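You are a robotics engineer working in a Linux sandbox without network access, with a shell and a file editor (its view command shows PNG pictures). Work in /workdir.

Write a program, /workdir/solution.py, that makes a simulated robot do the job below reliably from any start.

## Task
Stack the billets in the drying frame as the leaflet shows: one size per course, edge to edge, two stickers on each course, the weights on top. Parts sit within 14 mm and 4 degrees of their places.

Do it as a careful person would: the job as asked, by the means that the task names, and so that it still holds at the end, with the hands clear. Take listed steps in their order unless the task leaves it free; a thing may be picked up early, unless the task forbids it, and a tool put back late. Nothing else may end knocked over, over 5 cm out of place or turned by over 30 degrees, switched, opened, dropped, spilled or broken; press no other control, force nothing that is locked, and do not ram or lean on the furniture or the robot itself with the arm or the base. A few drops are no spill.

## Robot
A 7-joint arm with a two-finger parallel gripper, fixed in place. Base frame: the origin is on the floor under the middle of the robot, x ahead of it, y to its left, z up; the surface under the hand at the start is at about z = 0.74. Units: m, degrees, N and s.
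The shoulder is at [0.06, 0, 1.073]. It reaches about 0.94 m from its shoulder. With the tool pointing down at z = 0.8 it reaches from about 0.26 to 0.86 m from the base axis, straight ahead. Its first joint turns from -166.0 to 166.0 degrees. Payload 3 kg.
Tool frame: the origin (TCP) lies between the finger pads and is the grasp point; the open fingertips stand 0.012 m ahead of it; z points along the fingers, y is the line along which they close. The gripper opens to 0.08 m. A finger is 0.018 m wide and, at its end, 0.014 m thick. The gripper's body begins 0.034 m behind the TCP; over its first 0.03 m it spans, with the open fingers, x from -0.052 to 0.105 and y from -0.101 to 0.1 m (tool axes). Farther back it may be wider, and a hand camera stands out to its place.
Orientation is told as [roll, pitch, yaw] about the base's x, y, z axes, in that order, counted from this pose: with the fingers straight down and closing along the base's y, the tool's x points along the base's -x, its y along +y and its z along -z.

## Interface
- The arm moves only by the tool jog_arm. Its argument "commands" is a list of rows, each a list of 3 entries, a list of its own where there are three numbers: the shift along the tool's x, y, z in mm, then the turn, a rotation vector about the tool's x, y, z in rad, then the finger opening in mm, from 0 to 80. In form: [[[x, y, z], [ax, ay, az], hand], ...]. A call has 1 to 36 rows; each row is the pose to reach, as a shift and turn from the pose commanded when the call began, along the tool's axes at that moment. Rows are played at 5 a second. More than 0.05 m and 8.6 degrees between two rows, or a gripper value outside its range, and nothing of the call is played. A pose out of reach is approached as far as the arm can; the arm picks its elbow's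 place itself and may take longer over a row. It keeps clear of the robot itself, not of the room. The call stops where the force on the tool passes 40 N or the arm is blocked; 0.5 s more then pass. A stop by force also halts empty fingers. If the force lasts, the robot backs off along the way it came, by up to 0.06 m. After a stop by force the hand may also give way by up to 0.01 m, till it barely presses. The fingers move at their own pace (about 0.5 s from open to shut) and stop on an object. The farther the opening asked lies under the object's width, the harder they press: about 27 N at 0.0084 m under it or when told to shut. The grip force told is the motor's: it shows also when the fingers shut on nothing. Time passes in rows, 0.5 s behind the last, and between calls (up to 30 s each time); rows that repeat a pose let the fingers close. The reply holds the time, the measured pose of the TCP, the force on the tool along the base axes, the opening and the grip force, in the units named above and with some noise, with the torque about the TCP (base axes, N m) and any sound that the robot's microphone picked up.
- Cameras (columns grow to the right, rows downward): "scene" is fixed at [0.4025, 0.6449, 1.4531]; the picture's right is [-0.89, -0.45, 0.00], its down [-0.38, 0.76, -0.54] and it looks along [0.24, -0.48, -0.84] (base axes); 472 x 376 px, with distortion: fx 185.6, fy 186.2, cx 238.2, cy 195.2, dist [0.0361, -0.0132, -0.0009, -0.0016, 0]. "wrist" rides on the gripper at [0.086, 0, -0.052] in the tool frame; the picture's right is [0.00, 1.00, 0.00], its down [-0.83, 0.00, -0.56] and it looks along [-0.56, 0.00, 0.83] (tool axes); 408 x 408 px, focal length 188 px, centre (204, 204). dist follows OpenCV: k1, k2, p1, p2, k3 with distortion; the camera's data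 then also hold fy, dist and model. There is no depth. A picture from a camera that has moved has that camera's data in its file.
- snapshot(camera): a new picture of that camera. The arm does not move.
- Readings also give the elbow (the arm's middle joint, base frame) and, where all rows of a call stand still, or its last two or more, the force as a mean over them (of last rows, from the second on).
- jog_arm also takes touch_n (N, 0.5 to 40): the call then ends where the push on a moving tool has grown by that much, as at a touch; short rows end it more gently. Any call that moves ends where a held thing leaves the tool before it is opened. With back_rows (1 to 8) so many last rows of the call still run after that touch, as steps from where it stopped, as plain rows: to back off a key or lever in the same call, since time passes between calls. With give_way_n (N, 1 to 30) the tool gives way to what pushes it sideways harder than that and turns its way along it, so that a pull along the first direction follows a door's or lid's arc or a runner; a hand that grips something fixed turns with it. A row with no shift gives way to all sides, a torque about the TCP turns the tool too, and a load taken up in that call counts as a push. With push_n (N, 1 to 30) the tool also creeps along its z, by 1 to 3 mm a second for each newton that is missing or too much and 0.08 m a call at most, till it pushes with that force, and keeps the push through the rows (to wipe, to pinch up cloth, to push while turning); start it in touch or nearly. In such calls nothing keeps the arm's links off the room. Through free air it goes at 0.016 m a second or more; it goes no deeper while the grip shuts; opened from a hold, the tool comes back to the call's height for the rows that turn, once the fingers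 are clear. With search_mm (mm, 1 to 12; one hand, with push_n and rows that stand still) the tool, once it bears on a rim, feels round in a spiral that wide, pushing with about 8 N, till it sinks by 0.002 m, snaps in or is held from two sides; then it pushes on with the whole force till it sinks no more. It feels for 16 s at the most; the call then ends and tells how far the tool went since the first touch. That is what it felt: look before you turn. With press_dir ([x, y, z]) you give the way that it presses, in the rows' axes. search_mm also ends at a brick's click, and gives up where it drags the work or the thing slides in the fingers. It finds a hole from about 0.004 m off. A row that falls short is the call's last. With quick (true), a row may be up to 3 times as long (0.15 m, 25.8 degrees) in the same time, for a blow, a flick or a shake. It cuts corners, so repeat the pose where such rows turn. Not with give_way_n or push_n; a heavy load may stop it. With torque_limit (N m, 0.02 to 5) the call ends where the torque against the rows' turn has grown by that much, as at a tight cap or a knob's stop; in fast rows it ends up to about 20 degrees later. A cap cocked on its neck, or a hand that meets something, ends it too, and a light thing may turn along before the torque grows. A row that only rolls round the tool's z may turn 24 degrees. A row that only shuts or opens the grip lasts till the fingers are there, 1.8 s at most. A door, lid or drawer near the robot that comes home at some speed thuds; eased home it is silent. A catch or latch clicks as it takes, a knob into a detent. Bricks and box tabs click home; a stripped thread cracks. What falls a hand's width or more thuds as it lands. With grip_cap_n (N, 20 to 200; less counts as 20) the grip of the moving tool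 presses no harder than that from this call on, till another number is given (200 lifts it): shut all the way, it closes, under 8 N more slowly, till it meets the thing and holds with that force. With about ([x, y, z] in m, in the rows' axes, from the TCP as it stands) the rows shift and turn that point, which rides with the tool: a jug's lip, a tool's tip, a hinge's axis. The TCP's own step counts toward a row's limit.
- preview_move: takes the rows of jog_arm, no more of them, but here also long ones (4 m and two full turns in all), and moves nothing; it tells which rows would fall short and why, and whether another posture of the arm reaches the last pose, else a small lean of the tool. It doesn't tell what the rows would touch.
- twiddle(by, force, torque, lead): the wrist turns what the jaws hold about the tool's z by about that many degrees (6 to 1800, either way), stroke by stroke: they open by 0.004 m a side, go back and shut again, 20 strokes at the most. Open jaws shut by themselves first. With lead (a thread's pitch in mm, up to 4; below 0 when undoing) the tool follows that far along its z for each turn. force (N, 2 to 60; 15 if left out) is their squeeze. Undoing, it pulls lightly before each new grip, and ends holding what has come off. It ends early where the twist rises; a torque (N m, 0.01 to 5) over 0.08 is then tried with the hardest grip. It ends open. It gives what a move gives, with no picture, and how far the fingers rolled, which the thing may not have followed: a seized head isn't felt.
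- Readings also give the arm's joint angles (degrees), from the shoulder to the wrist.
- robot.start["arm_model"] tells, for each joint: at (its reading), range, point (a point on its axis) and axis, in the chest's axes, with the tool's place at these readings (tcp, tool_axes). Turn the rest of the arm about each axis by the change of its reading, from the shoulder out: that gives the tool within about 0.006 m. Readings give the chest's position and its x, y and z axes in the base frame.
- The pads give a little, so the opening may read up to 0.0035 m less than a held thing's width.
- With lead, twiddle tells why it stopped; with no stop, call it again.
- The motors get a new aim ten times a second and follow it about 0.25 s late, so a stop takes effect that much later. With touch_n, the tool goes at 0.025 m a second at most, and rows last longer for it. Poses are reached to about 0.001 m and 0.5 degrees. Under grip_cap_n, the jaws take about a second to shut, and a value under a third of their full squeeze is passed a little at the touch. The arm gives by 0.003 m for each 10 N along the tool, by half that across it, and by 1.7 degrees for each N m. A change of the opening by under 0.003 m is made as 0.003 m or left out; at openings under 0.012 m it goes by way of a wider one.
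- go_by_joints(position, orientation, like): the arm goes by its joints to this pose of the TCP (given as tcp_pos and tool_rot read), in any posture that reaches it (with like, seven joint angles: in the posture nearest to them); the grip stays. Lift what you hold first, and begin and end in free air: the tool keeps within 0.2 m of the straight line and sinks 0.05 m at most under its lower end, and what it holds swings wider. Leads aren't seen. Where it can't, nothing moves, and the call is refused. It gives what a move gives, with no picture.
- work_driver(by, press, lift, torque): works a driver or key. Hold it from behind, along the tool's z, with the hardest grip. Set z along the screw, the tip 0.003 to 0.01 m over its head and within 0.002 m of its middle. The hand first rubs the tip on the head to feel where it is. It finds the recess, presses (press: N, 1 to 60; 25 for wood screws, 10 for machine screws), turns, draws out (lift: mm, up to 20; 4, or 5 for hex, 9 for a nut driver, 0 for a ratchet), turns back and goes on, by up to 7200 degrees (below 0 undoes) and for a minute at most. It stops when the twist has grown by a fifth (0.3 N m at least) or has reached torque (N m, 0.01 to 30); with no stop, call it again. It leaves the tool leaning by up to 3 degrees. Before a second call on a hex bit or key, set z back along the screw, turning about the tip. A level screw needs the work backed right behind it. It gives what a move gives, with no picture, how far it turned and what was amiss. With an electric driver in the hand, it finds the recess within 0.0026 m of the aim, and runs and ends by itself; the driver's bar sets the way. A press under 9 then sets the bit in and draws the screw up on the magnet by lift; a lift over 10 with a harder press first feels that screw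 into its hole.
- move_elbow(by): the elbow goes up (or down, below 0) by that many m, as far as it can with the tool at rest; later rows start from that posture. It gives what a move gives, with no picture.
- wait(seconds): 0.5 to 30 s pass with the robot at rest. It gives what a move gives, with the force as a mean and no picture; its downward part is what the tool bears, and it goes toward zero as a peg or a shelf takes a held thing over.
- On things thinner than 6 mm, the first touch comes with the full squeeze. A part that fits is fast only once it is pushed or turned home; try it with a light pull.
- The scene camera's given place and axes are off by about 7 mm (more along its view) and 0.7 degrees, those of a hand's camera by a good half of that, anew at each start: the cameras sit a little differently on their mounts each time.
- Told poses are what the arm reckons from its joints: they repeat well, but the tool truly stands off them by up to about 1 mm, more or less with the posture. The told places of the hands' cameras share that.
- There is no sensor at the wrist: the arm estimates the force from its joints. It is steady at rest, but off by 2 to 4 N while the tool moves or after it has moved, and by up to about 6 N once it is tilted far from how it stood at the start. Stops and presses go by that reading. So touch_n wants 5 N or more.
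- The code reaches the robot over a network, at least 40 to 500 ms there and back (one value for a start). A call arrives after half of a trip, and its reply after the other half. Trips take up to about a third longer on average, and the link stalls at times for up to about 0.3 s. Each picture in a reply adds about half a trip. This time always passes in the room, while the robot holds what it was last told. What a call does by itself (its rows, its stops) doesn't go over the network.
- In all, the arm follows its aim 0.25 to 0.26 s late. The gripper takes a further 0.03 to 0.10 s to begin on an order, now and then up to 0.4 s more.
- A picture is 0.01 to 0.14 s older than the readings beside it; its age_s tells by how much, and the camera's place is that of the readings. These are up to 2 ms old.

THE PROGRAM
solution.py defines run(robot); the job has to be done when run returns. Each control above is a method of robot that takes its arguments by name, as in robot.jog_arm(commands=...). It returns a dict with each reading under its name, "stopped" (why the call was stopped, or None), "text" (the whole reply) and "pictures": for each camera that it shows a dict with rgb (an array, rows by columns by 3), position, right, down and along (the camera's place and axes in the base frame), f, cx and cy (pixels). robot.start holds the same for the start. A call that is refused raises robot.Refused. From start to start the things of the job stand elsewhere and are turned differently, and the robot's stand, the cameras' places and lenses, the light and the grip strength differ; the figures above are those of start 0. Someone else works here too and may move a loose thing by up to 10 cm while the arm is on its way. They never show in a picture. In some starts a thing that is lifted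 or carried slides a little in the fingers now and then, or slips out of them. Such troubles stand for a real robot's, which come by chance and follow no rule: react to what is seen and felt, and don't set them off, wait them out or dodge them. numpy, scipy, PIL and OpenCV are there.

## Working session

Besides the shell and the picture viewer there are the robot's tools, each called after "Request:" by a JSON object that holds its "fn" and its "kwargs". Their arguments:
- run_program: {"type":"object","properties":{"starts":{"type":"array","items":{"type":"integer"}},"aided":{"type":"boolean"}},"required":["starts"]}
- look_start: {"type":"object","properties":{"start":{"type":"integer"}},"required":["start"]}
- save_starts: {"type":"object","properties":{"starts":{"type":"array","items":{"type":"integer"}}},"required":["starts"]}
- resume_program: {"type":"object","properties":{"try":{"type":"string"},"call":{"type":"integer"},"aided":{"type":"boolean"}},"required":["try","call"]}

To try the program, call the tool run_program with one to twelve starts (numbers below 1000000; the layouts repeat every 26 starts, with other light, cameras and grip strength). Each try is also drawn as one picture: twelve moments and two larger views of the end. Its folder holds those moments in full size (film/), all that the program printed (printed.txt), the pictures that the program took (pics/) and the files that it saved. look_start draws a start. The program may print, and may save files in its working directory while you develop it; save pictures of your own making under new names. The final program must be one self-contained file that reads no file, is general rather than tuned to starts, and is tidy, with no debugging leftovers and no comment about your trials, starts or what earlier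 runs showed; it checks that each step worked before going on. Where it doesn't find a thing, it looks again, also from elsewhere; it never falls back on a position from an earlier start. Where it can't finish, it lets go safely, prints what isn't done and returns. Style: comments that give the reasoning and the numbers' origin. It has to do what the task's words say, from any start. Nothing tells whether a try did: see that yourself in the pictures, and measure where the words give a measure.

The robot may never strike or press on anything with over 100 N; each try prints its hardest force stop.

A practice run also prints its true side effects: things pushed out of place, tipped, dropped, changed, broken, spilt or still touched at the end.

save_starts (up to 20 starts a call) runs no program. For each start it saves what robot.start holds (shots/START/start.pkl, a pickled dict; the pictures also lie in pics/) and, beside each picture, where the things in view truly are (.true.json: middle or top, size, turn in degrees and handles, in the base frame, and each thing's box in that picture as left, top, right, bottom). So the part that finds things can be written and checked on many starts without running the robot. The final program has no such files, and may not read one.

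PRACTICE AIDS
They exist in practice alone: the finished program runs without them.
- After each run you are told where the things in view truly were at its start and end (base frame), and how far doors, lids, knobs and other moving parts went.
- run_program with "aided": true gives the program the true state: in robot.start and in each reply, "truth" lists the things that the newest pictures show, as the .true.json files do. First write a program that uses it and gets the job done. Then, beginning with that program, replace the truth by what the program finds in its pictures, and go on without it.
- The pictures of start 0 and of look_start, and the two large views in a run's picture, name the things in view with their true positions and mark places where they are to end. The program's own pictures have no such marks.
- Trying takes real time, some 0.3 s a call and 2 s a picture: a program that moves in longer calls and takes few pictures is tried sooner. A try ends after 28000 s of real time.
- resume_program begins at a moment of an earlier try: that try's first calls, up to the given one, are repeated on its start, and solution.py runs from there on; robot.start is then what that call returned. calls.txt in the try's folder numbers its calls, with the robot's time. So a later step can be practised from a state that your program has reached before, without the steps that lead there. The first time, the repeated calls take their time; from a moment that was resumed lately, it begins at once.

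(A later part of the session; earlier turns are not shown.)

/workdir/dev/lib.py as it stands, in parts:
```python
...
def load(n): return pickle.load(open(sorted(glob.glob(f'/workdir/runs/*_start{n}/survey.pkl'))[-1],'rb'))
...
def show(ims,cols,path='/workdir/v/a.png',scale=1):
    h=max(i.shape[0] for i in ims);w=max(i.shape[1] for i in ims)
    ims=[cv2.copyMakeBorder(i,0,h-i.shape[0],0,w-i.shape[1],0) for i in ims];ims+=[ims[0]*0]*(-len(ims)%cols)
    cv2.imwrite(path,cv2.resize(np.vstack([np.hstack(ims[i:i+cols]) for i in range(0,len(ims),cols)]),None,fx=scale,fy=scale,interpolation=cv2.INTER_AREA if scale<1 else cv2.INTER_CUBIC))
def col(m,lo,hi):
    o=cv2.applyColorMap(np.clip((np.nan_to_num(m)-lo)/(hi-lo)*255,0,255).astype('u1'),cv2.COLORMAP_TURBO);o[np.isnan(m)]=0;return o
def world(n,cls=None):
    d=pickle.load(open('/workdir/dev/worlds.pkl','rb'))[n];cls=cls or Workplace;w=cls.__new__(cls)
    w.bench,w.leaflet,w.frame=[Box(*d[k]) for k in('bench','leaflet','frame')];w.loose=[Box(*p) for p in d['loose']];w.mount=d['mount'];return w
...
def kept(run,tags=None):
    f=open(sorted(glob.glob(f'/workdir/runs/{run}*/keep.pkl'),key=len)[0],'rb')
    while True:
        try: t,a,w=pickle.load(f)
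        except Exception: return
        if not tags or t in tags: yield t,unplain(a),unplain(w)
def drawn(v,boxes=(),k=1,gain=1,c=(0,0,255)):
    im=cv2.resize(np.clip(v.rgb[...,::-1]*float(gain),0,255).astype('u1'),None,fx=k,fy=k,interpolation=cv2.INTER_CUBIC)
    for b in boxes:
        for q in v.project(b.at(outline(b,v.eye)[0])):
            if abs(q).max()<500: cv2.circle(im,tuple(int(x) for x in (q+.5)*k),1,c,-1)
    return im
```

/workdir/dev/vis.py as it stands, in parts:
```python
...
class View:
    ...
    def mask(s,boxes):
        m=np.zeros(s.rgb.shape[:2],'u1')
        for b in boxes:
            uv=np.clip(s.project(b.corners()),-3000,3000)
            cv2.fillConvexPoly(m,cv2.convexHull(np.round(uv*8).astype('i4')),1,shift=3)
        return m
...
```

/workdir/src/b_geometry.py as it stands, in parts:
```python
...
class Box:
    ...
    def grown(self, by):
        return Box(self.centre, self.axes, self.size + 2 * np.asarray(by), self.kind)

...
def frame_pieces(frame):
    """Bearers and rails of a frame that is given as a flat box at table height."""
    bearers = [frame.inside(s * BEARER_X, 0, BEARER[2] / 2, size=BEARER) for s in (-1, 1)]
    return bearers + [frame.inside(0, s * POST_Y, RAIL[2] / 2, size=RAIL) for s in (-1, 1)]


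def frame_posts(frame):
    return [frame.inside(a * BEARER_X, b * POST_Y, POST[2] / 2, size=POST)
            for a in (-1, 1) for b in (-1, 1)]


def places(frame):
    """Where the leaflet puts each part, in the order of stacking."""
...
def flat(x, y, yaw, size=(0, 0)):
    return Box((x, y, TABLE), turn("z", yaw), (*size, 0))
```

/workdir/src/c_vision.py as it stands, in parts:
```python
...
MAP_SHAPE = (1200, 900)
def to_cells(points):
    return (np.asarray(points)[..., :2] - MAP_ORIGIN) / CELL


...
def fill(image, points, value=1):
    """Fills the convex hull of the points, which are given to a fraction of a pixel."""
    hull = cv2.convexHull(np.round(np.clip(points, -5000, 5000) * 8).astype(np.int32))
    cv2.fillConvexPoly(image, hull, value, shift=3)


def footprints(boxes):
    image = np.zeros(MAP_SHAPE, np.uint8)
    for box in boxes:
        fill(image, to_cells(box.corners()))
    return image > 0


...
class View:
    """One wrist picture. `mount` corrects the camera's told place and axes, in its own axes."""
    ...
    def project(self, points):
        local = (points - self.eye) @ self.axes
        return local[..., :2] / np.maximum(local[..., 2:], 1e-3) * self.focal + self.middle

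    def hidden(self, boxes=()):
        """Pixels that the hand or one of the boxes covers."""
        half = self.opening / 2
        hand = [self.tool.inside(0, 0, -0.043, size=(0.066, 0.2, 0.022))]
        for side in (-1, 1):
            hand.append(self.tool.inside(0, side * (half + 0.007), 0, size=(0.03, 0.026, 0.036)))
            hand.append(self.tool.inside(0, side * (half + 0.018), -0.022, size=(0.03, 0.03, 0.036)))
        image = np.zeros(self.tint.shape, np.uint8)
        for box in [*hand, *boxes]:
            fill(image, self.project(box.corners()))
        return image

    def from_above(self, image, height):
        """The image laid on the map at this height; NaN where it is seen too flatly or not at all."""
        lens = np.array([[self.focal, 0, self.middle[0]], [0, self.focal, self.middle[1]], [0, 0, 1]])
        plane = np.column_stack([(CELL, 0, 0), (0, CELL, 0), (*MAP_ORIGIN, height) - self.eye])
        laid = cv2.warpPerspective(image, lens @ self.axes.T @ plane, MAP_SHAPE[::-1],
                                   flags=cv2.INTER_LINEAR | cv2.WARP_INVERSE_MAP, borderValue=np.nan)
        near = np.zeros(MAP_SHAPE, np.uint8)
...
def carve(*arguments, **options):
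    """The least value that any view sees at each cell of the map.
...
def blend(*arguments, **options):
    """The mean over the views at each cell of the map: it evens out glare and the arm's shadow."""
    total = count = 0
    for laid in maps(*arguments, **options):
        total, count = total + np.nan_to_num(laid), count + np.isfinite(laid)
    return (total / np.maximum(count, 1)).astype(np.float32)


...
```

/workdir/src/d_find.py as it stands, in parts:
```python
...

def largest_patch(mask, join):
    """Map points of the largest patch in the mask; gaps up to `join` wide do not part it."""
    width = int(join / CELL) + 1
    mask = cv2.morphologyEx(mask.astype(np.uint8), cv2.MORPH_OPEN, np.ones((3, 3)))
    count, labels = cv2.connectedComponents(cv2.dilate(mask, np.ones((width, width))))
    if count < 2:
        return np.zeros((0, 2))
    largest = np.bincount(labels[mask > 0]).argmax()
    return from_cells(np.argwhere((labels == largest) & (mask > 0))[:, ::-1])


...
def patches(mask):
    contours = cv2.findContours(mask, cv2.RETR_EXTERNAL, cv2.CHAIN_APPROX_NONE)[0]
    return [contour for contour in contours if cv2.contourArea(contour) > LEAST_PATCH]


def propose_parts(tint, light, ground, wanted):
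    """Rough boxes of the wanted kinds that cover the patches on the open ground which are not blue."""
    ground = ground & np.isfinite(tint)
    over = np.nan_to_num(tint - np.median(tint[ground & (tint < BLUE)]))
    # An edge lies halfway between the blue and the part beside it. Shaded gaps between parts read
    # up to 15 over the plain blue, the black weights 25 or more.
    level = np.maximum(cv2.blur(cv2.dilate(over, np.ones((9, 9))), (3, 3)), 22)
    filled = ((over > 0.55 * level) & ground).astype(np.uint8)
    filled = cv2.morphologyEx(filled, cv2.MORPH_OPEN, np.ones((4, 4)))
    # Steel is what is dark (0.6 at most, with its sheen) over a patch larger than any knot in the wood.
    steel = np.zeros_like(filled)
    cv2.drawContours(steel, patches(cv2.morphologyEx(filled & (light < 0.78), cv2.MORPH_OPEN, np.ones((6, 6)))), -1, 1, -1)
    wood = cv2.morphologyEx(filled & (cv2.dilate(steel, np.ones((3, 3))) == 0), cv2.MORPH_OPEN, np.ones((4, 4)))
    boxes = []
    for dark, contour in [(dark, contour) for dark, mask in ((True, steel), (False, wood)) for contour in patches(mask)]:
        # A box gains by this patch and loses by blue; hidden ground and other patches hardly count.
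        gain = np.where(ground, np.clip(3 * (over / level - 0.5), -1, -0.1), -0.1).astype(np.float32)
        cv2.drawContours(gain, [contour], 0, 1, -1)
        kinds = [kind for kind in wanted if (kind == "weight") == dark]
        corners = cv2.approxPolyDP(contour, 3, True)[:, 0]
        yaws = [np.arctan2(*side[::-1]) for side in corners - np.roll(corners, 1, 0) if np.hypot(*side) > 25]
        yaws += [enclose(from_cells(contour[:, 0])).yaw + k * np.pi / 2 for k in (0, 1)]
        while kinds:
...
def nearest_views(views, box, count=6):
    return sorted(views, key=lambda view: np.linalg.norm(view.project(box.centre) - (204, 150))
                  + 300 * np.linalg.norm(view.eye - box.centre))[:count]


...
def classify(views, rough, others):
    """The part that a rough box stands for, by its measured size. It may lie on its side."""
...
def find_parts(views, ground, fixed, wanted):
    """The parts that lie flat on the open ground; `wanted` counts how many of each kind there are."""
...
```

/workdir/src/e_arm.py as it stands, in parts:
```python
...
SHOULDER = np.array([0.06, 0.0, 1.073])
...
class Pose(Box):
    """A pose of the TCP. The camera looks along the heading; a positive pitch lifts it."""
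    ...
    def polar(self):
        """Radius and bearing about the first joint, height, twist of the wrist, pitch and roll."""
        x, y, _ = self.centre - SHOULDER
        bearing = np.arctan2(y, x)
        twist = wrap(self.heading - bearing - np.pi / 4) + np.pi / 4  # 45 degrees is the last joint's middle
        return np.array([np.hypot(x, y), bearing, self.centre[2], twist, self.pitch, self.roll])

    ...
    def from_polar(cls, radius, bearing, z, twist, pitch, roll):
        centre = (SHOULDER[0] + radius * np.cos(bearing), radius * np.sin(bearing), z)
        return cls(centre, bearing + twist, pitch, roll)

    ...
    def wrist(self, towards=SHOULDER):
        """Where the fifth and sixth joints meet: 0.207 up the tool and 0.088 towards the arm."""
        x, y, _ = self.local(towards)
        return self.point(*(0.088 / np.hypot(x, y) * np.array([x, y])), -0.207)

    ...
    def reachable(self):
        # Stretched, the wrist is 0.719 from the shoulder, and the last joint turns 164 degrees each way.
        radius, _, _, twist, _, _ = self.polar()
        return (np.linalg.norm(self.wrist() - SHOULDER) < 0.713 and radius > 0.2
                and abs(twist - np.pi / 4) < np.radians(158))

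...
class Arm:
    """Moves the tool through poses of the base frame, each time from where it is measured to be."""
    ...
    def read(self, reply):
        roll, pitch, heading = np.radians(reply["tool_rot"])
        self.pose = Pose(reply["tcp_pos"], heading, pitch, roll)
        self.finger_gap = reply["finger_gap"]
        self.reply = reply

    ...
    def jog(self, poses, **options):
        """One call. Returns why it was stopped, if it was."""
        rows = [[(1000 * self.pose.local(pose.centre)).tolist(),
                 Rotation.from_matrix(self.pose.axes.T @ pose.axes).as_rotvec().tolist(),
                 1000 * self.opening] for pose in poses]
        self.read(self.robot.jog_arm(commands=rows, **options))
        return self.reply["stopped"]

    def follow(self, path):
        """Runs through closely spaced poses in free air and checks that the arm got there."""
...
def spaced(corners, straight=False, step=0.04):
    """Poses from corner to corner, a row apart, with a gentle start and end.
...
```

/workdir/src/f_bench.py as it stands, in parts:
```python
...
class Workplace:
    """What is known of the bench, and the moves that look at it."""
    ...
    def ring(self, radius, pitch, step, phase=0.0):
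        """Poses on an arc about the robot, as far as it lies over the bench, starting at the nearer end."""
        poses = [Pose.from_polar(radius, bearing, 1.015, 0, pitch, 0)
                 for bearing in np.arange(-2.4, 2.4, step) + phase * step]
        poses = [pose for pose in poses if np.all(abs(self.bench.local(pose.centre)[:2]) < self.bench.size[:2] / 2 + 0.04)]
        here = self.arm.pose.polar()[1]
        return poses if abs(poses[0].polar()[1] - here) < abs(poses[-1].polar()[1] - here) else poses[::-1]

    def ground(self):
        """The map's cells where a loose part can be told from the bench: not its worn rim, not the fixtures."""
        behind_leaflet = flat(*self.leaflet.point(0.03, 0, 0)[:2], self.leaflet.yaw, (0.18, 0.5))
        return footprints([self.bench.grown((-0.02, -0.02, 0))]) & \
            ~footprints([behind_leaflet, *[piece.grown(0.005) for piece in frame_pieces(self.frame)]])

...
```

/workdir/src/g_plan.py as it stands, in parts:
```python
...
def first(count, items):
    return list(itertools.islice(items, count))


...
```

```bash
cd /workdir && cat dev/lib.py dev/devtools.py dev/build.py dev/sim.py dev/mkworlds.py; ls runs
```

```text
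import glob,pickle,time,sys
for f in sorted(glob.glob('/workdir/src/*.py')): exec(compile(open(f).read(),f,'exec'))
def load(n): return pickle.load(open(sorted(glob.glob(f'/workdir/runs/*_start{n}/survey.pkl'))[-1],'rb'))
STARTS=[0,2,4,5,6,7,12,13,16,17,19,23]
def tbox(t):
    s=t['size'];return Box(t['centre'],turn('z',np.radians(t['yaw']+90)),(s[1],s[0],s[2]),t['name'].replace('short ',''))
def show(ims,cols,path='/workdir/v/a.png',scale=1):
    h=max(i.shape[0] for i in ims);w=max(i.shape[1] for i in ims)
    ims=[cv2.copyMakeBorder(i,0,h-i.shape[0],0,w-i.shape[1],0) for i in ims];ims+=[ims[0]*0]*(-len(ims)%cols)
    cv2.imwrite(path,cv2.resize(np.vstack([np.hstack(ims[i:i+cols]) for i in range(0,len(ims),cols)]),None,fx=scale,fy=scale,interpolation=cv2.INTER_AREA if scale<1 else cv2.INTER_CUBIC))
def col(m,lo,hi):
    o=cv2.applyColorMap(np.clip((np.nan_to_num(m)-lo)/(hi-lo)*255,0,255).astype('u1'),cv2.COLORMAP_TURBO);o[np.isnan(m)]=0;return o
def world(n,cls=None):
    d=pickle.load(open('/workdir/dev/worlds.pkl','rb'))[n];cls=cls or Workplace;w=cls.__new__(cls)
    w.bench,w.leaflet,w.frame=[Box(*d[k]) for k in('bench','leaflet','frame')];w.loose=[Box(*p) for p in d['loose']];w.mount=d['mount'];return w
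def sketch(w,extra=(),S=300,title=''):
    im=np.full((int(1.1*S),int(1.55*S),3),255,'u1');b=w.bench
    px=lambda P:(np.c_[.775-b.local(P)[:,1],.45-b.local(P)[:,0]]*S*8).astype('i4')
    def dr(x,c,f=True):
        h=cv2.convexHull(px(x.corners()));cv2.fillConvexPoly(im,h,c,cv2.LINE_AA,3) if f else cv2.polylines(im,[h],True,c,1,cv2.LINE_AA,3)
    dr(b,(240,215,190));dr(w.leaflet,(200,200,200))
    for x in frame_pieces(w.frame): dr(x,(0,190,230) if x.size[2]>.02 else (150,230,250))
    C={'square billet':(60,60,200),'narrow billet':(60,160,60),'wide billet':(200,90,60),'sticker':(170,60,170),'weight':(0,0,0)}
    for x in w.loose: dr(x,C[x.kind])
    cv2.circle(im,tuple(int(v) for v in px(SHOULDER[None])[0]),int(.793*S*8),(120,120,120),1,cv2.LINE_AA,3)
    for x,c in extra: dr(x,c,False)
    cv2.putText(im,title,(3,18),0,.6,(0,0,0),2);return im
def note(*a): pass
def keep(*a): pass
def unplain(x):
    if isinstance(x,tuple) and x and isinstance(x[0],str) and x[0]=='view': v=View(*x[1:]);v.rgb=x[1]['rgb'];return v
    if isinstance(x,tuple) and x and isinstance(x[0],str) and x[0]=='box': return Box(*x[1:])
    if isinstance(x,list): return [unplain(y) for y in x]
    return x
def kept(run,tags=None):
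    f=open(sorted(glob.glob(f'/workdir/runs/{run}*/keep.pkl'),key=len)[0],'rb')
    while True:
        try: t,a,w=pickle.load(f)
        except Exception: return
        if not tags or t in tags: yield t,unplain(a),unplain(w)
def drawn(v,boxes=(),k=1,gain=1,c=(0,0,255)):
    im=cv2.resize(np.clip(v.rgb[...,::-1]*float(gain),0,255).astype('u1'),None,fx=k,fy=k,interpolation=cv2.INTER_CUBIC)
    for b in boxes:
        for q in v.project(b.at(outline(b,v.eye)[0])):
            if abs(q).max()<500: cv2.circle(im,tuple(int(x) for x in (q+.5)*k),1,c,-1)
    return im
import pickle
def _f(x):
    if isinstance(x,(float,np.floating)): return ('%.2f'%x if abs(x)<1 else '%.1f'%x)
    if isinstance(x,(np.ndarray,list,tuple)): return '('+' '.join(_f(y) for y in x)+')'
    return str(x)
_LOG=open('log.txt','w')
def note(*a):
    s=' '.join(map(_f,a));_LOG.write(s if s.startswith(' ') else '\n'+s);_LOG.flush()
def _plain(x):
    if isinstance(x,View): return ('view',x._pic,x.opening,x._mount)
    if isinstance(x,Box): return ('box',x.centre,x.axes,x.size,x.kind)
    if isinstance(x,(list,tuple)): return [_plain(y) for y in x]
    return x
_KEEP=open('keep.pkl','wb')
def keep(tag,*a):
    w=_W[0];pickle.dump((tag,_plain(a),_plain([w.frame,w.bench,w.leaflet,w.loose])),_KEEP);_KEEP.flush()
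_W=[]
_vi=View.__init__
def _init(self,picture,opening,mount): self._pic=picture;_vi(self,picture,opening,mount)
View.__init__=_init
_sm=View.set_mount
def _set(self,m): self._mount=np.array(m);_sm(self,m)
View.set_mount=_set
_wi=Workplace.__init__
def _winit(self,robot): _W.append(self);_wi(self,robot)
Workplace.__init__=_winit
import sys,glob
s=''.join(open(f).read() for f in sorted(glob.glob('/workdir/src/*.py')))
for extra in sys.argv[1:]: s+='\n\n'+open(extra).read()
open('/workdir/solution.py','w').write(s)
exec(open('/workdir/dev/lib.py').read())
from multiprocessing import Pool
AB={'square billet':'Q','narrow billet':'N','wide billet':'W','sticker':'s','weight':'G'}
def landing_of(w):
    P=places(w.frame);n=len(w.stack);p=P[n]
    if p.kind not in BILLETS: return p
    row=[q for q in P if q.kind==p.kind];k=row.index(p)
    y=-.097+(k+.5)*p.size[1]+(.017 if k else 0)
    return p.shifted(w.frame.axes[:,1]*(y-w.frame.local(p.centre)[1]))
def sim(a):
    n,seed=a;rng=np.random.default_rng(seed*100+n)
    w=world(n);w.stack=[];log='';t0=time.time();tmax=0;left=3 if seed else 0
    if w.frame.axes[:,1]@(w.bench.axes[:,0])<0: w.frame=flat(*w.frame.centre[:2],w.frame.yaw+np.pi)
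    for it in range(45):
        if len(w.stack)==20: break
        t=time.time();m=Planner(w).next_move(landing_of(w));tmax=max(tmax,time.time()-t)
        if m is None: break
        if left and rng.random()<.15:
            for _ in range(50):
                q=Box.lying(*(m.part.centre+direction(rng.random()*6.3)*rng.uniform(.04,.1))[:2],m.part.yaw+rng.normal()*.1,m.part.size,m.part.kind)
                if w.holds(q) and gap([q],[o for o in w.loose if o is not m.part]+w.fixtures()+w.stack)>0 and np.hypot(*(q.centre-SHOULDER)[:2])<.88:
                    w.loose[w.loose.index(m.part)]=q;log+='!';left-=1;break
            continue
        w.loose.remove(m.part)
        if m.action=='stack': w.stack.append(m.goal);log+=AB[m.part.kind]
        else: w.loose.append(m.goal);log+=' %s%s '%({'drag':'d','carry':'c'}[m.action],AB[m.part.kind])+('' if m.action=="carry" else '%d/%d '%(1e3*np.linalg.norm(m.goal.centre-m.part.centre),np.degrees(m.pose.pitch)))
    ok=len(w.stack)==20
    return ok,'%d/%d %s %s (%.0fs max %.0f)'%(n,seed,'ok' if ok else 'FAIL',log.replace('  ',' '),time.time()-t0,tmax),sketch(w,[(b,(0,0,255)) for b in w.stack],S=260,title='%d/%d'%a),w
if __name__=='__main__':
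    seeds=eval(sys.argv[1]);ns=eval(sys.argv[2]) if len(sys.argv)>2 else range(26);bad=[]
    with Pool(2) as p:
        for ok,s,im,w in p.imap(sim,[(n,k) for k in seeds for n in ns]):
            if not ok or len(seeds)==1: print(s,flush=True)
            if not ok: bad.append(im);pickle.dump(w,open('/tmp/fail%s.pkl'%s.split()[0].replace('/','_'),'wb'))
    print(len(bad),'failed')
    if bad: show(bad[:12],4)
exec(open('/workdir/dev/lib.py').read())
W={}
d=lambda b:b and (b.centre,b.axes,b.size,b.kind)
for n in range(26):
    g=sorted(glob.glob(f'runs/01[013]_start{n}/world.pkl'))[::-1]
    if g: W[n]=pickle.load(open(g[0],'rb'))
    if g and n!=10: continue
    o=load(n);x=pickle.load(open(f'dev/cal{n}.pkl','rb')) if not g else np.r_[W[n]['frame'][0][:2],Box(*W[n]['frame']).yaw,W[n]['mount']];V=[View(y['pic'],.08,x[3:9]) for y in o]
    w=Workplace.__new__(Workplace);w.frame=flat(*x[:3]);T=carve(V,'tint');w.bench=find_bench(T);w.leaflet=find_leaflet(V,w.bench,T)
    fixed = [post.grown(0.003) for post in frame_posts(w.frame)] + frame_pieces(w.frame) + [w.leaflet]
    wanted = sum((Counter({kind: count}) for kind, count in LAYERS), Counter())
    w.loose=find_parts(V,w.ground(),fixed,wanted);print(n,len(w.loose),wanted-Counter(p.kind for p in w.loose))
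    W[n]=dict(bench=d(w.bench),leaflet=d(w.leaflet),frame=d(w.frame),mount=x[3:9],loose=[d(p) for p in w.loose])
pickle.dump(W,open('dev/worlds.pkl','wb'))
003_start0
004_start4
005_start4
006_start0
006_start5
007_start12
007_start13
007_start16
007_start17
007_start19
007_start2
007_start23
007_start4
007_start6
007_start7
008_start0
010_start1
010_start3
011_start10
011_start11
011_start14
011_start15
011_start18
011_start20
011_start21
011_start22
011_start24
011_start25
011_start8
011_start9
012_start21
013_start21
013_start22
013_start25
014_start0
015_start0
016_start0
017_start0
018_start0
019_start1
019_start10
019_start19
019_start7
```

View /workdir/start0/pics/000_scene.png

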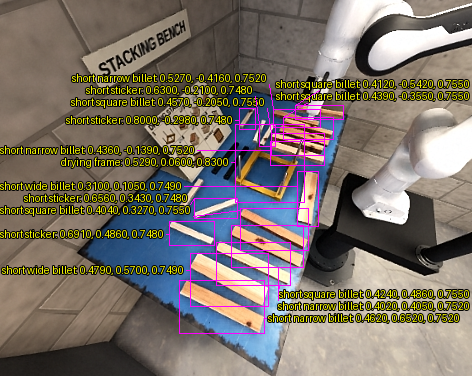

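```bash
cd /workdir && ls runs/019_start19 && cat runs/019_start19/log.txt | cut -c1-330; echo; tail -5 runs/019_start19/calls.txt | cut -c1-400; tail -22 runs/019_start19/printed.txt | cut -c1-200
```

```text
calls.txt
film
film.png
keep.pkl
log.txt
pics
printed.txt
solution.py

survey 0.90 {}
0 carry squ (454 -299) 14 t88 see (0.08 -0.17) 0.17 1.0 see (-0.72 0.45) -0.18 1.0 grip 34.7 30.9 down (2.2 -1.4 1.4)
0 carry nar (428 -227) 0 t135 see (0.25 0.40) 0.16 1.0 see (-0.53 0.27) -0.10 0.99 grip 43.9 30.6 down (2.7 0.83 0.00)
0 stack squ (430 239) 0 t175 see (-0.19 0.16) 0.18 1.0 see (-0.05 0.06) -0.07 0.98 grip 34.7 31.1 down (0.34 -0.37 4.3)
1 stack squ (405 -303) 0 t220 see (0.82 -2.0) -0.01 1.0 see (0.01 -0.23) -0.01 0.98 grip 34.7 31.5 down (0.63 -0.22 -0.40) push -0.19 -1.9 False
2 stack squ (439 -455) 0 t276 see (-0.24 0.95) 0.05 1.0 see (1.6 -0.30) -0.18 0.97 grip 34.7 31.0 down (0.29 -0.52 5.0) push -0.25 -2.7 False
3 stack squ (560 385) 0 t332 see (-0.45 0.19) -0.10 1.0 see (-1.5 0.05) 0.14 1.0 grip 34.7 30.9
TROUBLE the part did not come to rest where it should (390.2 -3.2 805.6) (-0.10 -2.0 -1.2) 373.4 ()

221 431.0 s jog_arm
222 431.2 s snapshot
223 433.6 s jog_arm
224 433.9 s snapshot
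225 435.5 s jog_arm
  File "solution.py", line 1278, in run
    Stacker(robot).work()
    ~~~~~~~~~~~~~~~~~~~^^
  File "solution.py", line 1255, in work
    self.recover()
    ~~~~~~~~~~~~^^
  File "solution.py", line 1272, in recover
    self.resurvey()
    ~~~~~~~~~~~~~^^
  File "solution.py", line 859, in resurvey
    views = self.look_from(self.ring(0.42, 0.35, 0.38)) + self.look_from(self.ring(0.63, 0.2, 0.25))
                                                          ~~~~~~~~~~~~~~^^^^^^^^^^^^^^^^^^^^^^^^^^^^
  File "solution.py", line 805, in look_from
    self.travel(pose)
    ~~~~~~~~~~~^^^^^^
  File "solution.py", line 795, in travel
    self.arm.follow(spaced([start, *over, goal]))
    ~~~~~~~~~~~~~~~^^^^^^^^^^^^^^^^^^^^^^^^^^^^^^
  File "solution.py", line 702, in follow
    raise Trouble(stopped or "the arm fell short")
<run_path>.Trouble: the arm fell short
```

```bash
cd /workdir && python - <<'E'
import re
s=open('src/c_vision.py').read()
s=s.replace("np.clip(points, -5000, 5000)","np.clip(points, -30000, 30000)")
s=s.replace('''        for box in [*hand, *boxes]:
            fill(image, self.project(box.corners()))
        return image
''','''        for box in [*hand, *boxes]:
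            # A box that reaches behind the camera is cut off 10 mm before it.
            corners = box.corners()
            depth = (corners - self.eye) @ self.axes[:, 2:] - 0.01
            if depth.max() > 0:
                a, b = np.nonzero((depth > 0) & (depth.T <= 0))
                cuts = (corners[b] * depth[a] - corners[a] * depth[b]) / (depth[a] - depth[b])
                fill(image, self.project(np.vstack([corners[depth[:, 0] > 0], cuts])))
        return image
''')
open('src/c_vision.py','w').write(s)
E
cat > dev/t6.py <<'E'
exec(open('/workdir/dev/lib.py').read())
ims=[]
for t,(views,before,stack),(frame,bench,leaflet,loose) in kept('019_start1',['resurvey']):
    w=Workplace.__new__(Workplace);w.frame,w.bench,w.leaflet,w.stack=frame,bench,leaflet,stack
    fixed = [post.grown(0.003) for post in frame_posts(frame)] + frame_pieces(frame) + [leaflet] + stack
    T=carve(views,'tint',fixed);L=blend(views,'light',fixed,[0.014]);c=to_cells((0.716,-0.177)).astype(int)
    cr=lambda m:m[c[1]-110:c[1]+110,c[0]-110:c[0]+110]
    ims+=[col(cr(T),-55,10),col(cr(L),0,1)]
    v=nearest_views(views,flat(.716,-.177,0),2)
    ims+=[cv2.resize(drawn(x,gain=1.5),(220,220),interpolation=cv2.INTER_AREA) for x in v]
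    break
show(ims,4,scale=1.5)
E
python dev/t6.py
```

```text
(no output)
```

View /workdir/v/a.png

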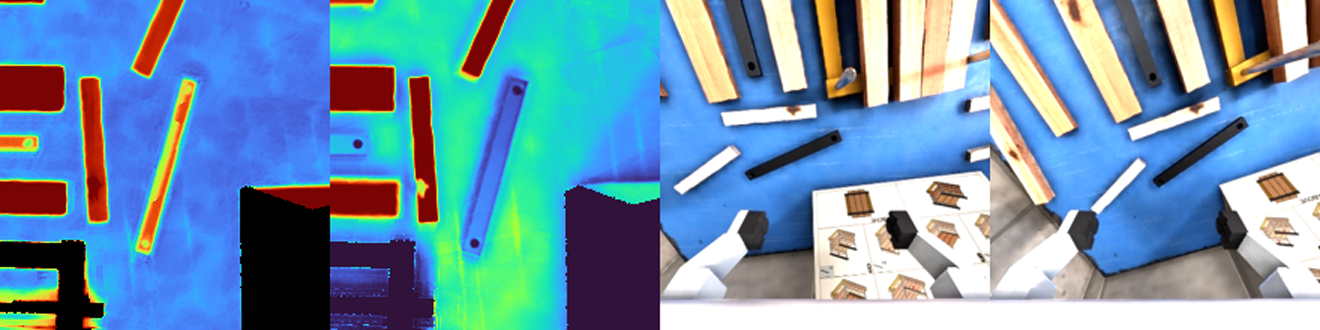

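```bash
cd /workdir && cat > dev/t6.py <<'E'
exec(open('/workdir/dev/lib.py').read())
ims=[]
for t,(views,before,stack),(frame,bench,leaflet,loose) in kept('019_start1',['resurvey']):
    w=Workplace.__new__(Workplace);w.frame,w.bench,w.leaflet,w.stack=frame,bench,leaflet,stack
    fixed = [post.grown(0.003) for post in frame_posts(frame)] + frame_pieces(frame) + [leaflet] + stack
    wanted = Counter(part.kind for part in places(frame)[len(stack):])
    T=carve(views,'tint',fixed);L=blend(views,'light',fixed,[0.014]);G=w.ground()&~footprints(stack)
    print(len(stack),[(p.kind,p.centre.round(3)) for p in before if p.kind=='weight'])
    rough=propose_parts(T,L,G,wanted)
    for b in rough:
        p,h=classify(nearest_views(views,b),b,fixed+[o for o in rough if o is not b])
        if b.kind in('weight','sticker'):print(b.kind,b.centre.round(3),p.kind,p.size,p.centre.round(3),round(h,2))
    P=find_parts(views,G,fixed,wanted);print(wanted-Counter(p.kind for p in P))
    m=col(T,-55,10)
    for b in rough: cv2.polylines(m,[cv2.convexHull(to_cells(b.corners()).astype('i4'))],True,(255,255,255))
    ims.append(m[250:950,300:750].transpose(1,0,2)[::-1,::-1])
show(ims,2)
E
python dev/t6.py
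```

```text
4 [('weight', array([ 0.425, -0.207,  0.747])), ('weight', array([ 0.716, -0.177,  0.747]))]
weight [ 0.426 -0.205  0.747] weight [0.244 0.025 0.014] [ 0.426 -0.208  0.747] 0.99
sticker [0.698 0.528 0.748] sticker [0.192 0.025 0.016] [0.691 0.521 0.748] 0.89
sticker [0.368 0.32  0.748] sticker [0.192 0.025 0.016] [0.366 0.317 0.748] 0.94
sticker [0.771 0.33  0.748] sticker [0.192 0.025 0.016] [0.767 0.326 0.748] 1.0
sticker [0.662 0.308 0.748] sticker [0.192 0.025 0.016] [0.659 0.302 0.748] 1.0
sticker [ 0.625 -0.197  0.748] sticker [0.192 0.025 0.016] [ 0.621 -0.199  0.748] 0.89
sticker [ 0.724 -0.386  0.748] sticker [0.192 0.025 0.016] [ 0.721 -0.388  0.748] 1.0
Counter({'weight': 1})
4 [('weight', array([ 0.426, -0.208,  0.747]))]
weight [ 0.428 -0.204  0.747] weight [0.244 0.025 0.014] [ 0.426 -0.208  0.747] 0.98
sticker [0.698 0.525 0.748] sticker [0.192 0.025 0.016] [0.691 0.521 0.748] 0.9
sticker [0.368 0.32  0.748] sticker [0.192 0.025 0.016] [0.366 0.317 0.748] 0.94
sticker [0.772 0.331 0.748] sticker [0.192 0.025 0.016] [0.767 0.326 0.748] 1.0
sticker [0.663 0.308 0.748] sticker [0.192 0.025 0.016] [0.659 0.302 0.748] 1.0
sticker [ 0.725 -0.198  0.748] sticker [0.192 0.025 0.016] [ 0.723 -0.201  0.748] 0.95
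sticker [ 0.624 -0.195  0.748] sticker [0.192 0.025 0.016] [ 0.621 -0.199  0.748] 0.91
sticker [ 0.724 -0.386  0.748] sticker [0.192 0.025 0.016] [ 0.721 -0.388  0.748] 1.0
Counter({'weight': 1})
4 [('weight', array([ 0.426, -0.208,  0.747]))]
weight [ 0.428 -0.205  0.747] weight [0.244 0.025 0.014] [ 0.426 -0.208  0.747] 0.99
sticker [0.698 0.525 0.748] sticker [0.192 0.025 0.016] [0.691 0.521 0.748] 0.89
sticker [0.37  0.322 0.748] sticker [0.192 0.025 0.016] [0.366 0.316 0.748] 0.95
sticker [0.771 0.33  0.748] sticker [0.192 0.025 0.016] [0.767 0.326 0.748] 1.0
sticker [0.663 0.308 0.748] sticker [0.192 0.025 0.016] [0.659 0.302 0.748] 1.0
sticker [ 0.624 -0.195  0.748] sticker [0.192 0.025 0.016] [ 0.621 -0.2    0.748] 0.94
sticker [ 0.724 -0.386  0.748] sticker [0.192 0.025 0.016] [ 0.721 -0.388  0.748] 1.0
Counter({'weight': 1})
4 [('weight', array([ 0.426, -0.208,  0.747]))]
weight [ 0.424 -0.208  0.747] weight [0.244 0.025 0.014] [ 0.426 -0.208  0.747] 1.0
sticker [0.698 0.528 0.748] sticker [0.192 0.025 0.016] [0.691 0.521 0.748] 0.9
sticker [0.368 0.32  0.748] sticker [0.192 0.025 0.016] [0.366 0.317 0.748] 0.95
sticker [0.774 0.328 0.748] sticker [0.192 0.025 0.016] [0.767 0.325 0.748] 1.0
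sticker [0.662 0.308 0.748] sticker [0.192 0.025 0.016] [0.659 0.302 0.748] 1.0
sticker [ 0.715 -0.155  0.748] sticker [0.192 0.025 0.016] [ 0.712 -0.16   0.748] 0.92
sticker [ 0.624 -0.195  0.748] sticker [0.192 0.025 0.016] [ 0.621 -0.2    0.748] 0.98
sticker [ 0.724 -0.386  0.748] sticker [0.192 0.025 0.016] [ 0.72  -0.388  0.748] 1.0
Counter({'weight': 1})
4 [('weight', array([ 0.426, -0.208,  0.747]))]
weight [ 0.426 -0.205  0.747] weight [0.244 0.025 0.014] [ 0.426 -0.208  0.747] 0.99
sticker [0.698 0.529 0.748] sticker [0.192 0.025 0.016] [0.692 0.521 0.748] 0.9
sticker [0.368 0.32  0.748] sticker [0.192 0.025 0.016] [0.366 0.317 0.748] 0.93
sticker [0.772 0.328 0.748] sticker [0.192 0.025 0.016] [0.767 0.326 0.748] 1.0
sticker [0.663 0.307 0.748] sticker [0.192 0.025 0.016] [0.659 0.303 0.748] 1.0
sticker [ 0.722 -0.195  0.748] sticker [0.192 0.025 0.016] [ 0.723 -0.201  0.748] 0.95
sticker [ 0.624 -0.195  0.748] sticker [0.192 0.025 0.016] [ 0.621 -0.2    0.748] 0.95
sticker [ 0.724 -0.386  0.748] sticker [0.192 0.025 0.016] [ 0.721 -0.388  0.748] 1.0
Counter({'weight': 1})
4 [('weight', array([ 0.426, -0.208,  0.747]))]
weight [ 0.428 -0.204  0.747] weight [0.244 0.025 0.014] [ 0.426 -0.208  0.747] 0.98
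sticker [0.698 0.528 0.748] sticker [0.192 0.025 0.016] [0.692 0.521 0.748] 0.89
sticker [0.368 0.32  0.748] sticker [0.192 0.025 0.016] [0.366 0.316 0.748] 0.94
sticker [0.771 0.331 0.748] sticker [0.192 0.025 0.016] [0.767 0.326 0.748] 1.0
sticker [0.663 0.307 0.748] sticker [0.192 0.025 0.016] [0.659 0.302 0.748] 1.0
sticker [ 0.725 -0.198  0.748] sticker [0.192 0.025 0.016] [ 0.723 -0.201  0.748] 0.95
sticker [ 0.624 -0.195  0.748] sticker [0.192 0.025 0.016] [ 0.621 -0.2    0.748] 0.95
sticker [ 0.724 -0.386  0.748] sticker [0.192 0.025 0.016] [ 0.72  -0.388  0.748] 1.0
Counter({'weight': 1})
```

View /workdir/v/a.png

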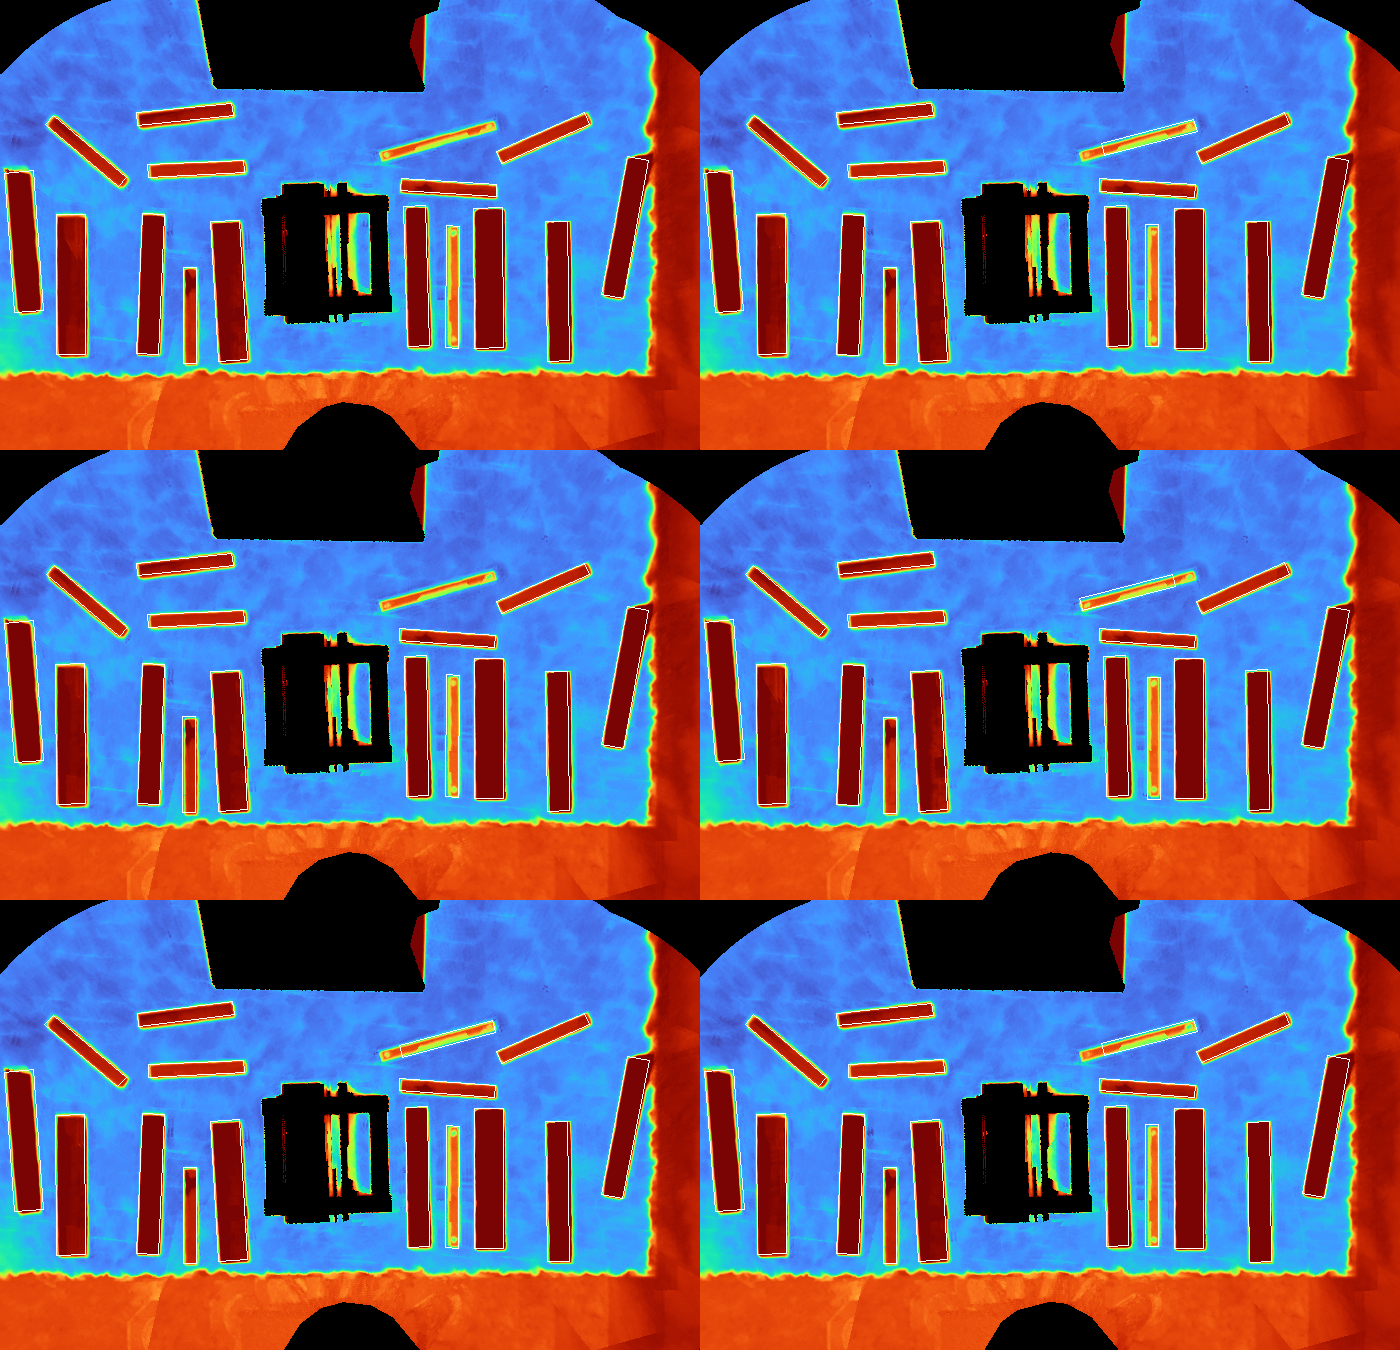

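```bash
cd /workdir && python - <<'E'
s=open('src/d_find.py').read()
old=s[s.index("    # An edge lies halfway between"):s.index("    boxes = []\n    for dark")]
new='''    # Shaded gaps between parts read up to 15 over the plain blue, the black weights 20 or more. Steel
    # is also dark (0.6 at most, with its sheen) over a patch larger than any knot in the wood.
    steel = np.zeros(MAP_SHAPE, np.uint8)
    cv2.drawContours(steel, patches(opened(ground & (over > 17) & (light < 0.78), 6)), -1, 1, -1)
    # The edge of wood lies halfway between it and the blue beside it.
    level = np.maximum(cv2.blur(cv2.dilate(over, np.ones((9, 9))), (3, 3)), 22)
    wood = opened(ground & (over > 0.55 * level) & (cv2.dilate(steel, np.ones((3, 3))) == 0), 4)
'''
s=s.replace(old,new)
s=s.replace('''def largest_patch(mask, join):''','''def opened(mask, width):
    """The mask without what is narrower than so many cells."""
    return cv2.morphologyEx(mask.astype(np.uint8), cv2.MORPH_OPEN, np.ones((width, width)))


def largest_patch(mask, join):''')
s=s.replace("mask = cv2.morphologyEx(mask.astype(np.uint8), cv2.MORPH_OPEN, np.ones((3, 3)))","mask = opened(mask, 3)")
open('src/d_find.py','w').write(s)
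E
cat > dev/regress.py <<'E'
exec(open('/workdir/dev/lib.py').read())
from multiprocessing import Pool
def case(a):
    if isinstance(a,int):
        w=world(a);w.stack=[];V=[View(y['pic'],.08,w.mount) for y in load(a)];ref=w.loose
    else:
        t,(V,ref,stack),(frame,bench,leaflet,loose)=first(a[1]+1,kept(a[0],['resurvey']))[-1]
        w=Workplace.__new__(Workplace);w.frame,w.bench,w.leaflet,w.stack=frame,bench,leaflet,stack
    fixed = [post.grown(0.003) for post in frame_posts(w.frame)] + frame_pieces(w.frame) + [w.leaflet] + w.stack
    wanted = Counter(part.kind for part in places(w.frame)[len(w.stack):])
    P=find_parts(V,w.ground()&~footprints(w.stack),fixed,wanted);got=Counter(p.kind for p in P)
    far=[(p.kind,p.centre[:2].round(3)) for p in P if min(np.linalg.norm(p.centre-q.centre) for q in ref)>.005]
    return (a,dict(wanted-got),dict(got-wanted),far)
if __name__=='__main__':
    C=list(range(26))+[('019_start1',k) for k in (0,1,3)]+[('019_start7',0),('019_start10',0),('018_start0',0)]
    with Pool(2) as p:
        for r in p.imap(case,C):
            if any(r[1:]): print(r)
E
time OMP_NUM_THREADS=1 python dev/regress.py
```

```text
(('019_start1', 1), {}, {}, [('weight', array([ 0.717, -0.177])), ('square billet', array([ 0.541, -0.549]))])
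(('019_start1', 3), {}, {}, [('weight', array([ 0.717, -0.177])), ('square billet', array([ 0.541, -0.55 ]))])
(('019_start10', 0), {}, {}, [('square billet', array([ 0.46 , -0.261]))])
(('018_start0', 0), {}, {}, [('weight', array([ 0.398, -0.233]))])
real	1m34.877s
user	3m1.595s
sys	0m5.504s
```

```bash
cd /workdir && cat > dev/t7.py <<'E'
exec(open('/workdir/dev/lib.py').read())
for t,a,(frame,bench,leaflet,loose) in kept('019_start19',['held']): pass
w=Workplace.__new__(Workplace);w.frame,w.bench,w.leaflet=frame,bench,leaflet
class A: pose=Pose((.4,.3,1),0)
w.arm=A
for p in w.ring(.63,.2,.25): print(np.degrees(p.polar()[1]).round(), p.centre.round(2),p.reachable(), np.linalg.norm(p.wrist()-SHOULDER).round(3))
import json
for f in sorted(glob.glob('runs/019_start19/pics/*wrist*.json'))[-5:]: print(json.load(open(f))['position'])
E
python dev/t7.py; ls runs/019_start19/film; grep -c . runs/019_start19/printed.txt; head -5 runs/019_start19/printed.txt
```

```text
77.0 [0.2  0.61 1.01] True 0.607
63.0 [0.35 0.56 1.01] True 0.607
49.0 [0.48 0.47 1.01] True 0.607
34.0 [0.58 0.36 1.01] True 0.607
20.0 [0.65 0.22 1.01] True 0.607
6.0 [0.69 0.06 1.01] True 0.607
-9.0 [ 0.68 -0.09  1.01] True 0.607
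-23.0 [ 0.64 -0.25  1.01] True 0.607
-37.0 [ 0.56 -0.38  1.01] True 0.607
-52.0 [ 0.45 -0.49  1.01] True 0.607
-66.0 [ 0.32 -0.58  1.01] True 0.607
[0.5731, -0.216, 1.0824]
[0.6094, -0.0839, 1.0826]
[0.6132, 0.0549, 1.0828]
[0.583, 0.1904, 1.0826]
[0.5187, 0.3129, 1.0832]
00_0s.png
01_24s.png
02_41s.png
03_73s.png
04_104s.png
05_130s.png
06_155s.png
07_195s.png
08_246s.png
09_306s.png
10_363s.png
11_436s.png
37
Traceback (most recent call last):
  File "solution.py", line 1252, in work
    {"drag": self.drag, "carry": self.carry, "stack": self.stack_part}[move.action](move)
    ~~~~~~~~~~~~~~~~~~~~~~~~~~~~~~~~~~~~~~~~~~~~~~~~~~~~~~~~~~~~~~~~~~~~~~~~~~~~~~~^^^^^^
  File "solution.py", line 1233, in stack_part
```

```bash
cd /workdir && cat > dev/x_exp.py <<'E'
def run(robot):
    arm=Arm(robot) if 'tcp_pos' in robot.start else None
    r=robot.wait(seconds=0.5);print(r['text'][:900]);robot.start=r
    arm=Arm(robot)
    b=arm.pose.polar()[1]
    for k in (1,2):
        p=spaced([arm.pose,Pose.from_polar(.63,b+k*.25,1.015,0,.2,0)])
        arm.jog(p+p[-1:]);print(len(p),p[-1].centre,arm.reply['text'][:900])
E
python dev/build.py dev/x_exp.py
```

```text
(no output)
```

Request:
{"fn": "resume_program", "kwargs": {"try": "019_start19", "call": 224, "aided": true}}

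```text
start 19: the program ran to its end; ended at 438 s after 3 calls; force stops 0; side effects: none; picture: runs/020_start19/film.png
truly, at the start (base frame, m): drying frame middle [0.382, -0.045, 0.83], turned -101.0 degrees; short square billet middle [0.431, 0.239, 0.755], turned -86.0 degrees; short square billet middle [0.561, 0.385, 0.755], turned 88.0 degrees; short square billet middle [0.454, -0.3, 0.755], turned -89.0 degrees; short square billet middle [0.439, -0.455, 0.755], turned -90.0 degrees; short square billet middle [0.474, -0.647, 0.755], turned -75.0 degrees; short sticker middle [0.638, 0.234, 0.748], turned 4.0 degrees; short sticker middle [0.648, -0.091, 0.748], turned -4.0 degrees; short narrow billet middle [0.426, 0.304, 0.752], turned -90.0 degrees; short narrow billet middle [0.505, 0.568, 0.752], turned -77.0 degrees; short narrow billet middle [0.428, -0.228, 0.752], turned -91.0 degrees; short narrow billet middle [0.484, -0.539, 0.752], turned -82.0 degrees; short sticker middle [0.688, 0.23, 0.748], turned -1.0 degrees; short sticker middle [0.672, -0.374, 0.748], turned 7.0 degrees; short wide billet middle [0.446, 0.148, 0.749], turned -92.0 degrees; short wide billet middle [0.45, 0.464, 0.749], turned -89.0 degrees
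truly, at the end (base frame, m): drying frame middle [0.382, -0.045, 0.83], turned -101.0 degrees; short square billet middle [0.367, -0.126, 0.785], turned 79.0 degrees; short square billet middle [0.562, 0.385, 0.755], turned 88.0 degrees; short square billet middle [0.374, -0.091, 0.785], turned -101.0 degrees; short square billet middle [0.38, -0.056, 0.785], turned -101.0 degrees; short square billet middle [0.474, -0.647, 0.755], turned -75.0 degrees; short sticker middle [0.638, 0.234, 0.748], turned 4.0 degrees; short sticker middle [0.648, -0.091, 0.748], turned -4.0 degrees; short narrow billet middle [0.426, 0.304, 0.752], turned -90.0 degrees; short narrow billet middle [0.505, 0.568, 0.752], turned -77.0 degrees; short narrow billet middle [0.589, -0.19, 0.752], turned 15.0 degrees; short narrow billet middle [0.484, -0.539, 0.752], turned -82.0 degrees; short sticker middle [0.688, 0.23, 0.748], turned -1.0 degrees; short sticker middle [0.672, -0.374, 0.748], turned 7.0 degrees; short wide billet middle [0.446, 0.148, 0.749], turned -92.0 degrees; short wide billet middle [0.45, 0.464, 0.749], turned -89.0 degrees
clock: 435.2
tcp_pos: [0.5798, 0.3555, 1.016]
tool_rot: [0.2, 11.3, 34.2]
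wrist_force: [0.2, -2.4, -1.4]
mean force: [0.22, -2.38, -1.41]
moment: [0.27, 0.03, 0.11]
finger_gap: 0.0796
gripper_force: 0.0
joint angles: [160.1, -55.9, -100.1, 88.8, -49.6, 92.2, 28.9]
elbow: [0.3409, -0.0159, 1.2381]
chest position: [-0.0001, 0.0001, 1.0729]
chest axes: [[1.0, 0.0, 0.0], [0.0, 1.0, 0.0], [0.0, 0.0, 1.0]]
stops so far: 2
6 [0.47586029 0.47324436 1.015     ] clock: 436.8
tcp_pos: [0.5508, 0.3953, 1.015]
tool_rot: [0.3, 11.3, 38.9]
wrist_force: [-1.1, -1.5, -1.9]
moment: [0.12, 0.05, 0.22]
finger_gap: 0.0796
gripper_force: 0.0
joint angles: [163.7, -65.6, -91.5, 87.8, -59.3, 98.9, 32.7]
elbow: [0.36, -0.002, 1.201]
out of reach, approached as far as the arm can: row 3 (row 3: joint 1 at its end (1 is at the shoulder); short by 0.03 m and 3.0 degrees)
joints allow a turn about the tool's z of: [80.0, -240.0]
chest position: [-0.0001, 0.0001, 1.0729]
chest axes: [[1.0, 0.0, 0.0], [0.0, 1.0, 0.0], [0.0, 0.0, 1.0]]
stops so far: 2
9 [0.34584967 0.56141782 1.015     ] clock: 437.7
tcp_pos: [0.5494, 0.3959, 1.0161]
tool_rot: [0.3, 11.3, 38.9]
wrist_force: [-1.7, -1.1, -2.3]
moment: [0.16, 0.01, 0.16]
finger_gap: 0.0796
gripper_force: 0.2
joint angles: [163.7, -66.4, -90.7, 87.8, -59.9, 99.6, 33.1]
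elbow: [0.3609, -0.002, 1.199]
out of reach, approached as far as the arm can: row 1 (row 1: joint 1 at its end (1 is at the shoulder); short by 0.01 m and 1.0 degrees)
joints allow a turn about the tool's z of: [80.0, -240.0]
chest position: [-0.0002, 0.0001, 1.0729]
chest axes: [[1.0, 0.0, 0.0001], [0.0, 1.0, 0.0], [-0.0001, 0.0, 1.0]]
stops so far: 2
```

```bash
cd /workdir && cat > dev/x_exp.py <<'E'
def run(robot):
    r=robot.wait(seconds=0.5);robot.start=r;print([k for k in r])
    arm=Arm(robot)
    def st(t):
        r=arm.reply;print(t,r['clock'],r['joint angles'],'elbow',r['elbow'],'b %.0f'%np.degrees(arm.pose.polar()[1]),arm.pose.centre,r['stopped'])
    def go(*p):
        q=spaced([arm.pose,Pose.from_polar(p[0],np.radians(p[1]),p[2],np.radians(p[3]),0,0)])
        try: arm.follow(q)
        except Trouble as e: print(e)
        st(p)
    st('start')
    arm.read(robot.move_elbow(by=.2));st('elbow')
    go(.45,20,1.15,0)
    r=arm.reply;q=list(r['joint angles']);b=np.degrees(arm.pose.polar()[1])
    try:
        arm.read(robot.go_by_joints(position=r['tcp_pos'],orientation=r['tool_rot'],like=[b,-20,0,q[3],0,q[5],0]));st('joints');print(arm.reply['text'][-300:])
    except robot.Refused as e: print('refused',e)
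    for p in [(.45,-60,.99,0),(.7,-60,.99,90),(.35,0,.99,-90),(.7,50,.99,170),(.33,0,.99,0),(.52,-50,.99,0),(.52,50,.99,0),(.7,50,.99,0),(.35,0,.99,0),(.7,-50,.99,0),(.35,0,.99,0)]:
        go(*p)
    arm.read(robot.move_elbow(by=.2));st('elbow')
E
python dev/build.py dev/x_exp.py
```

```text
(no output)
```

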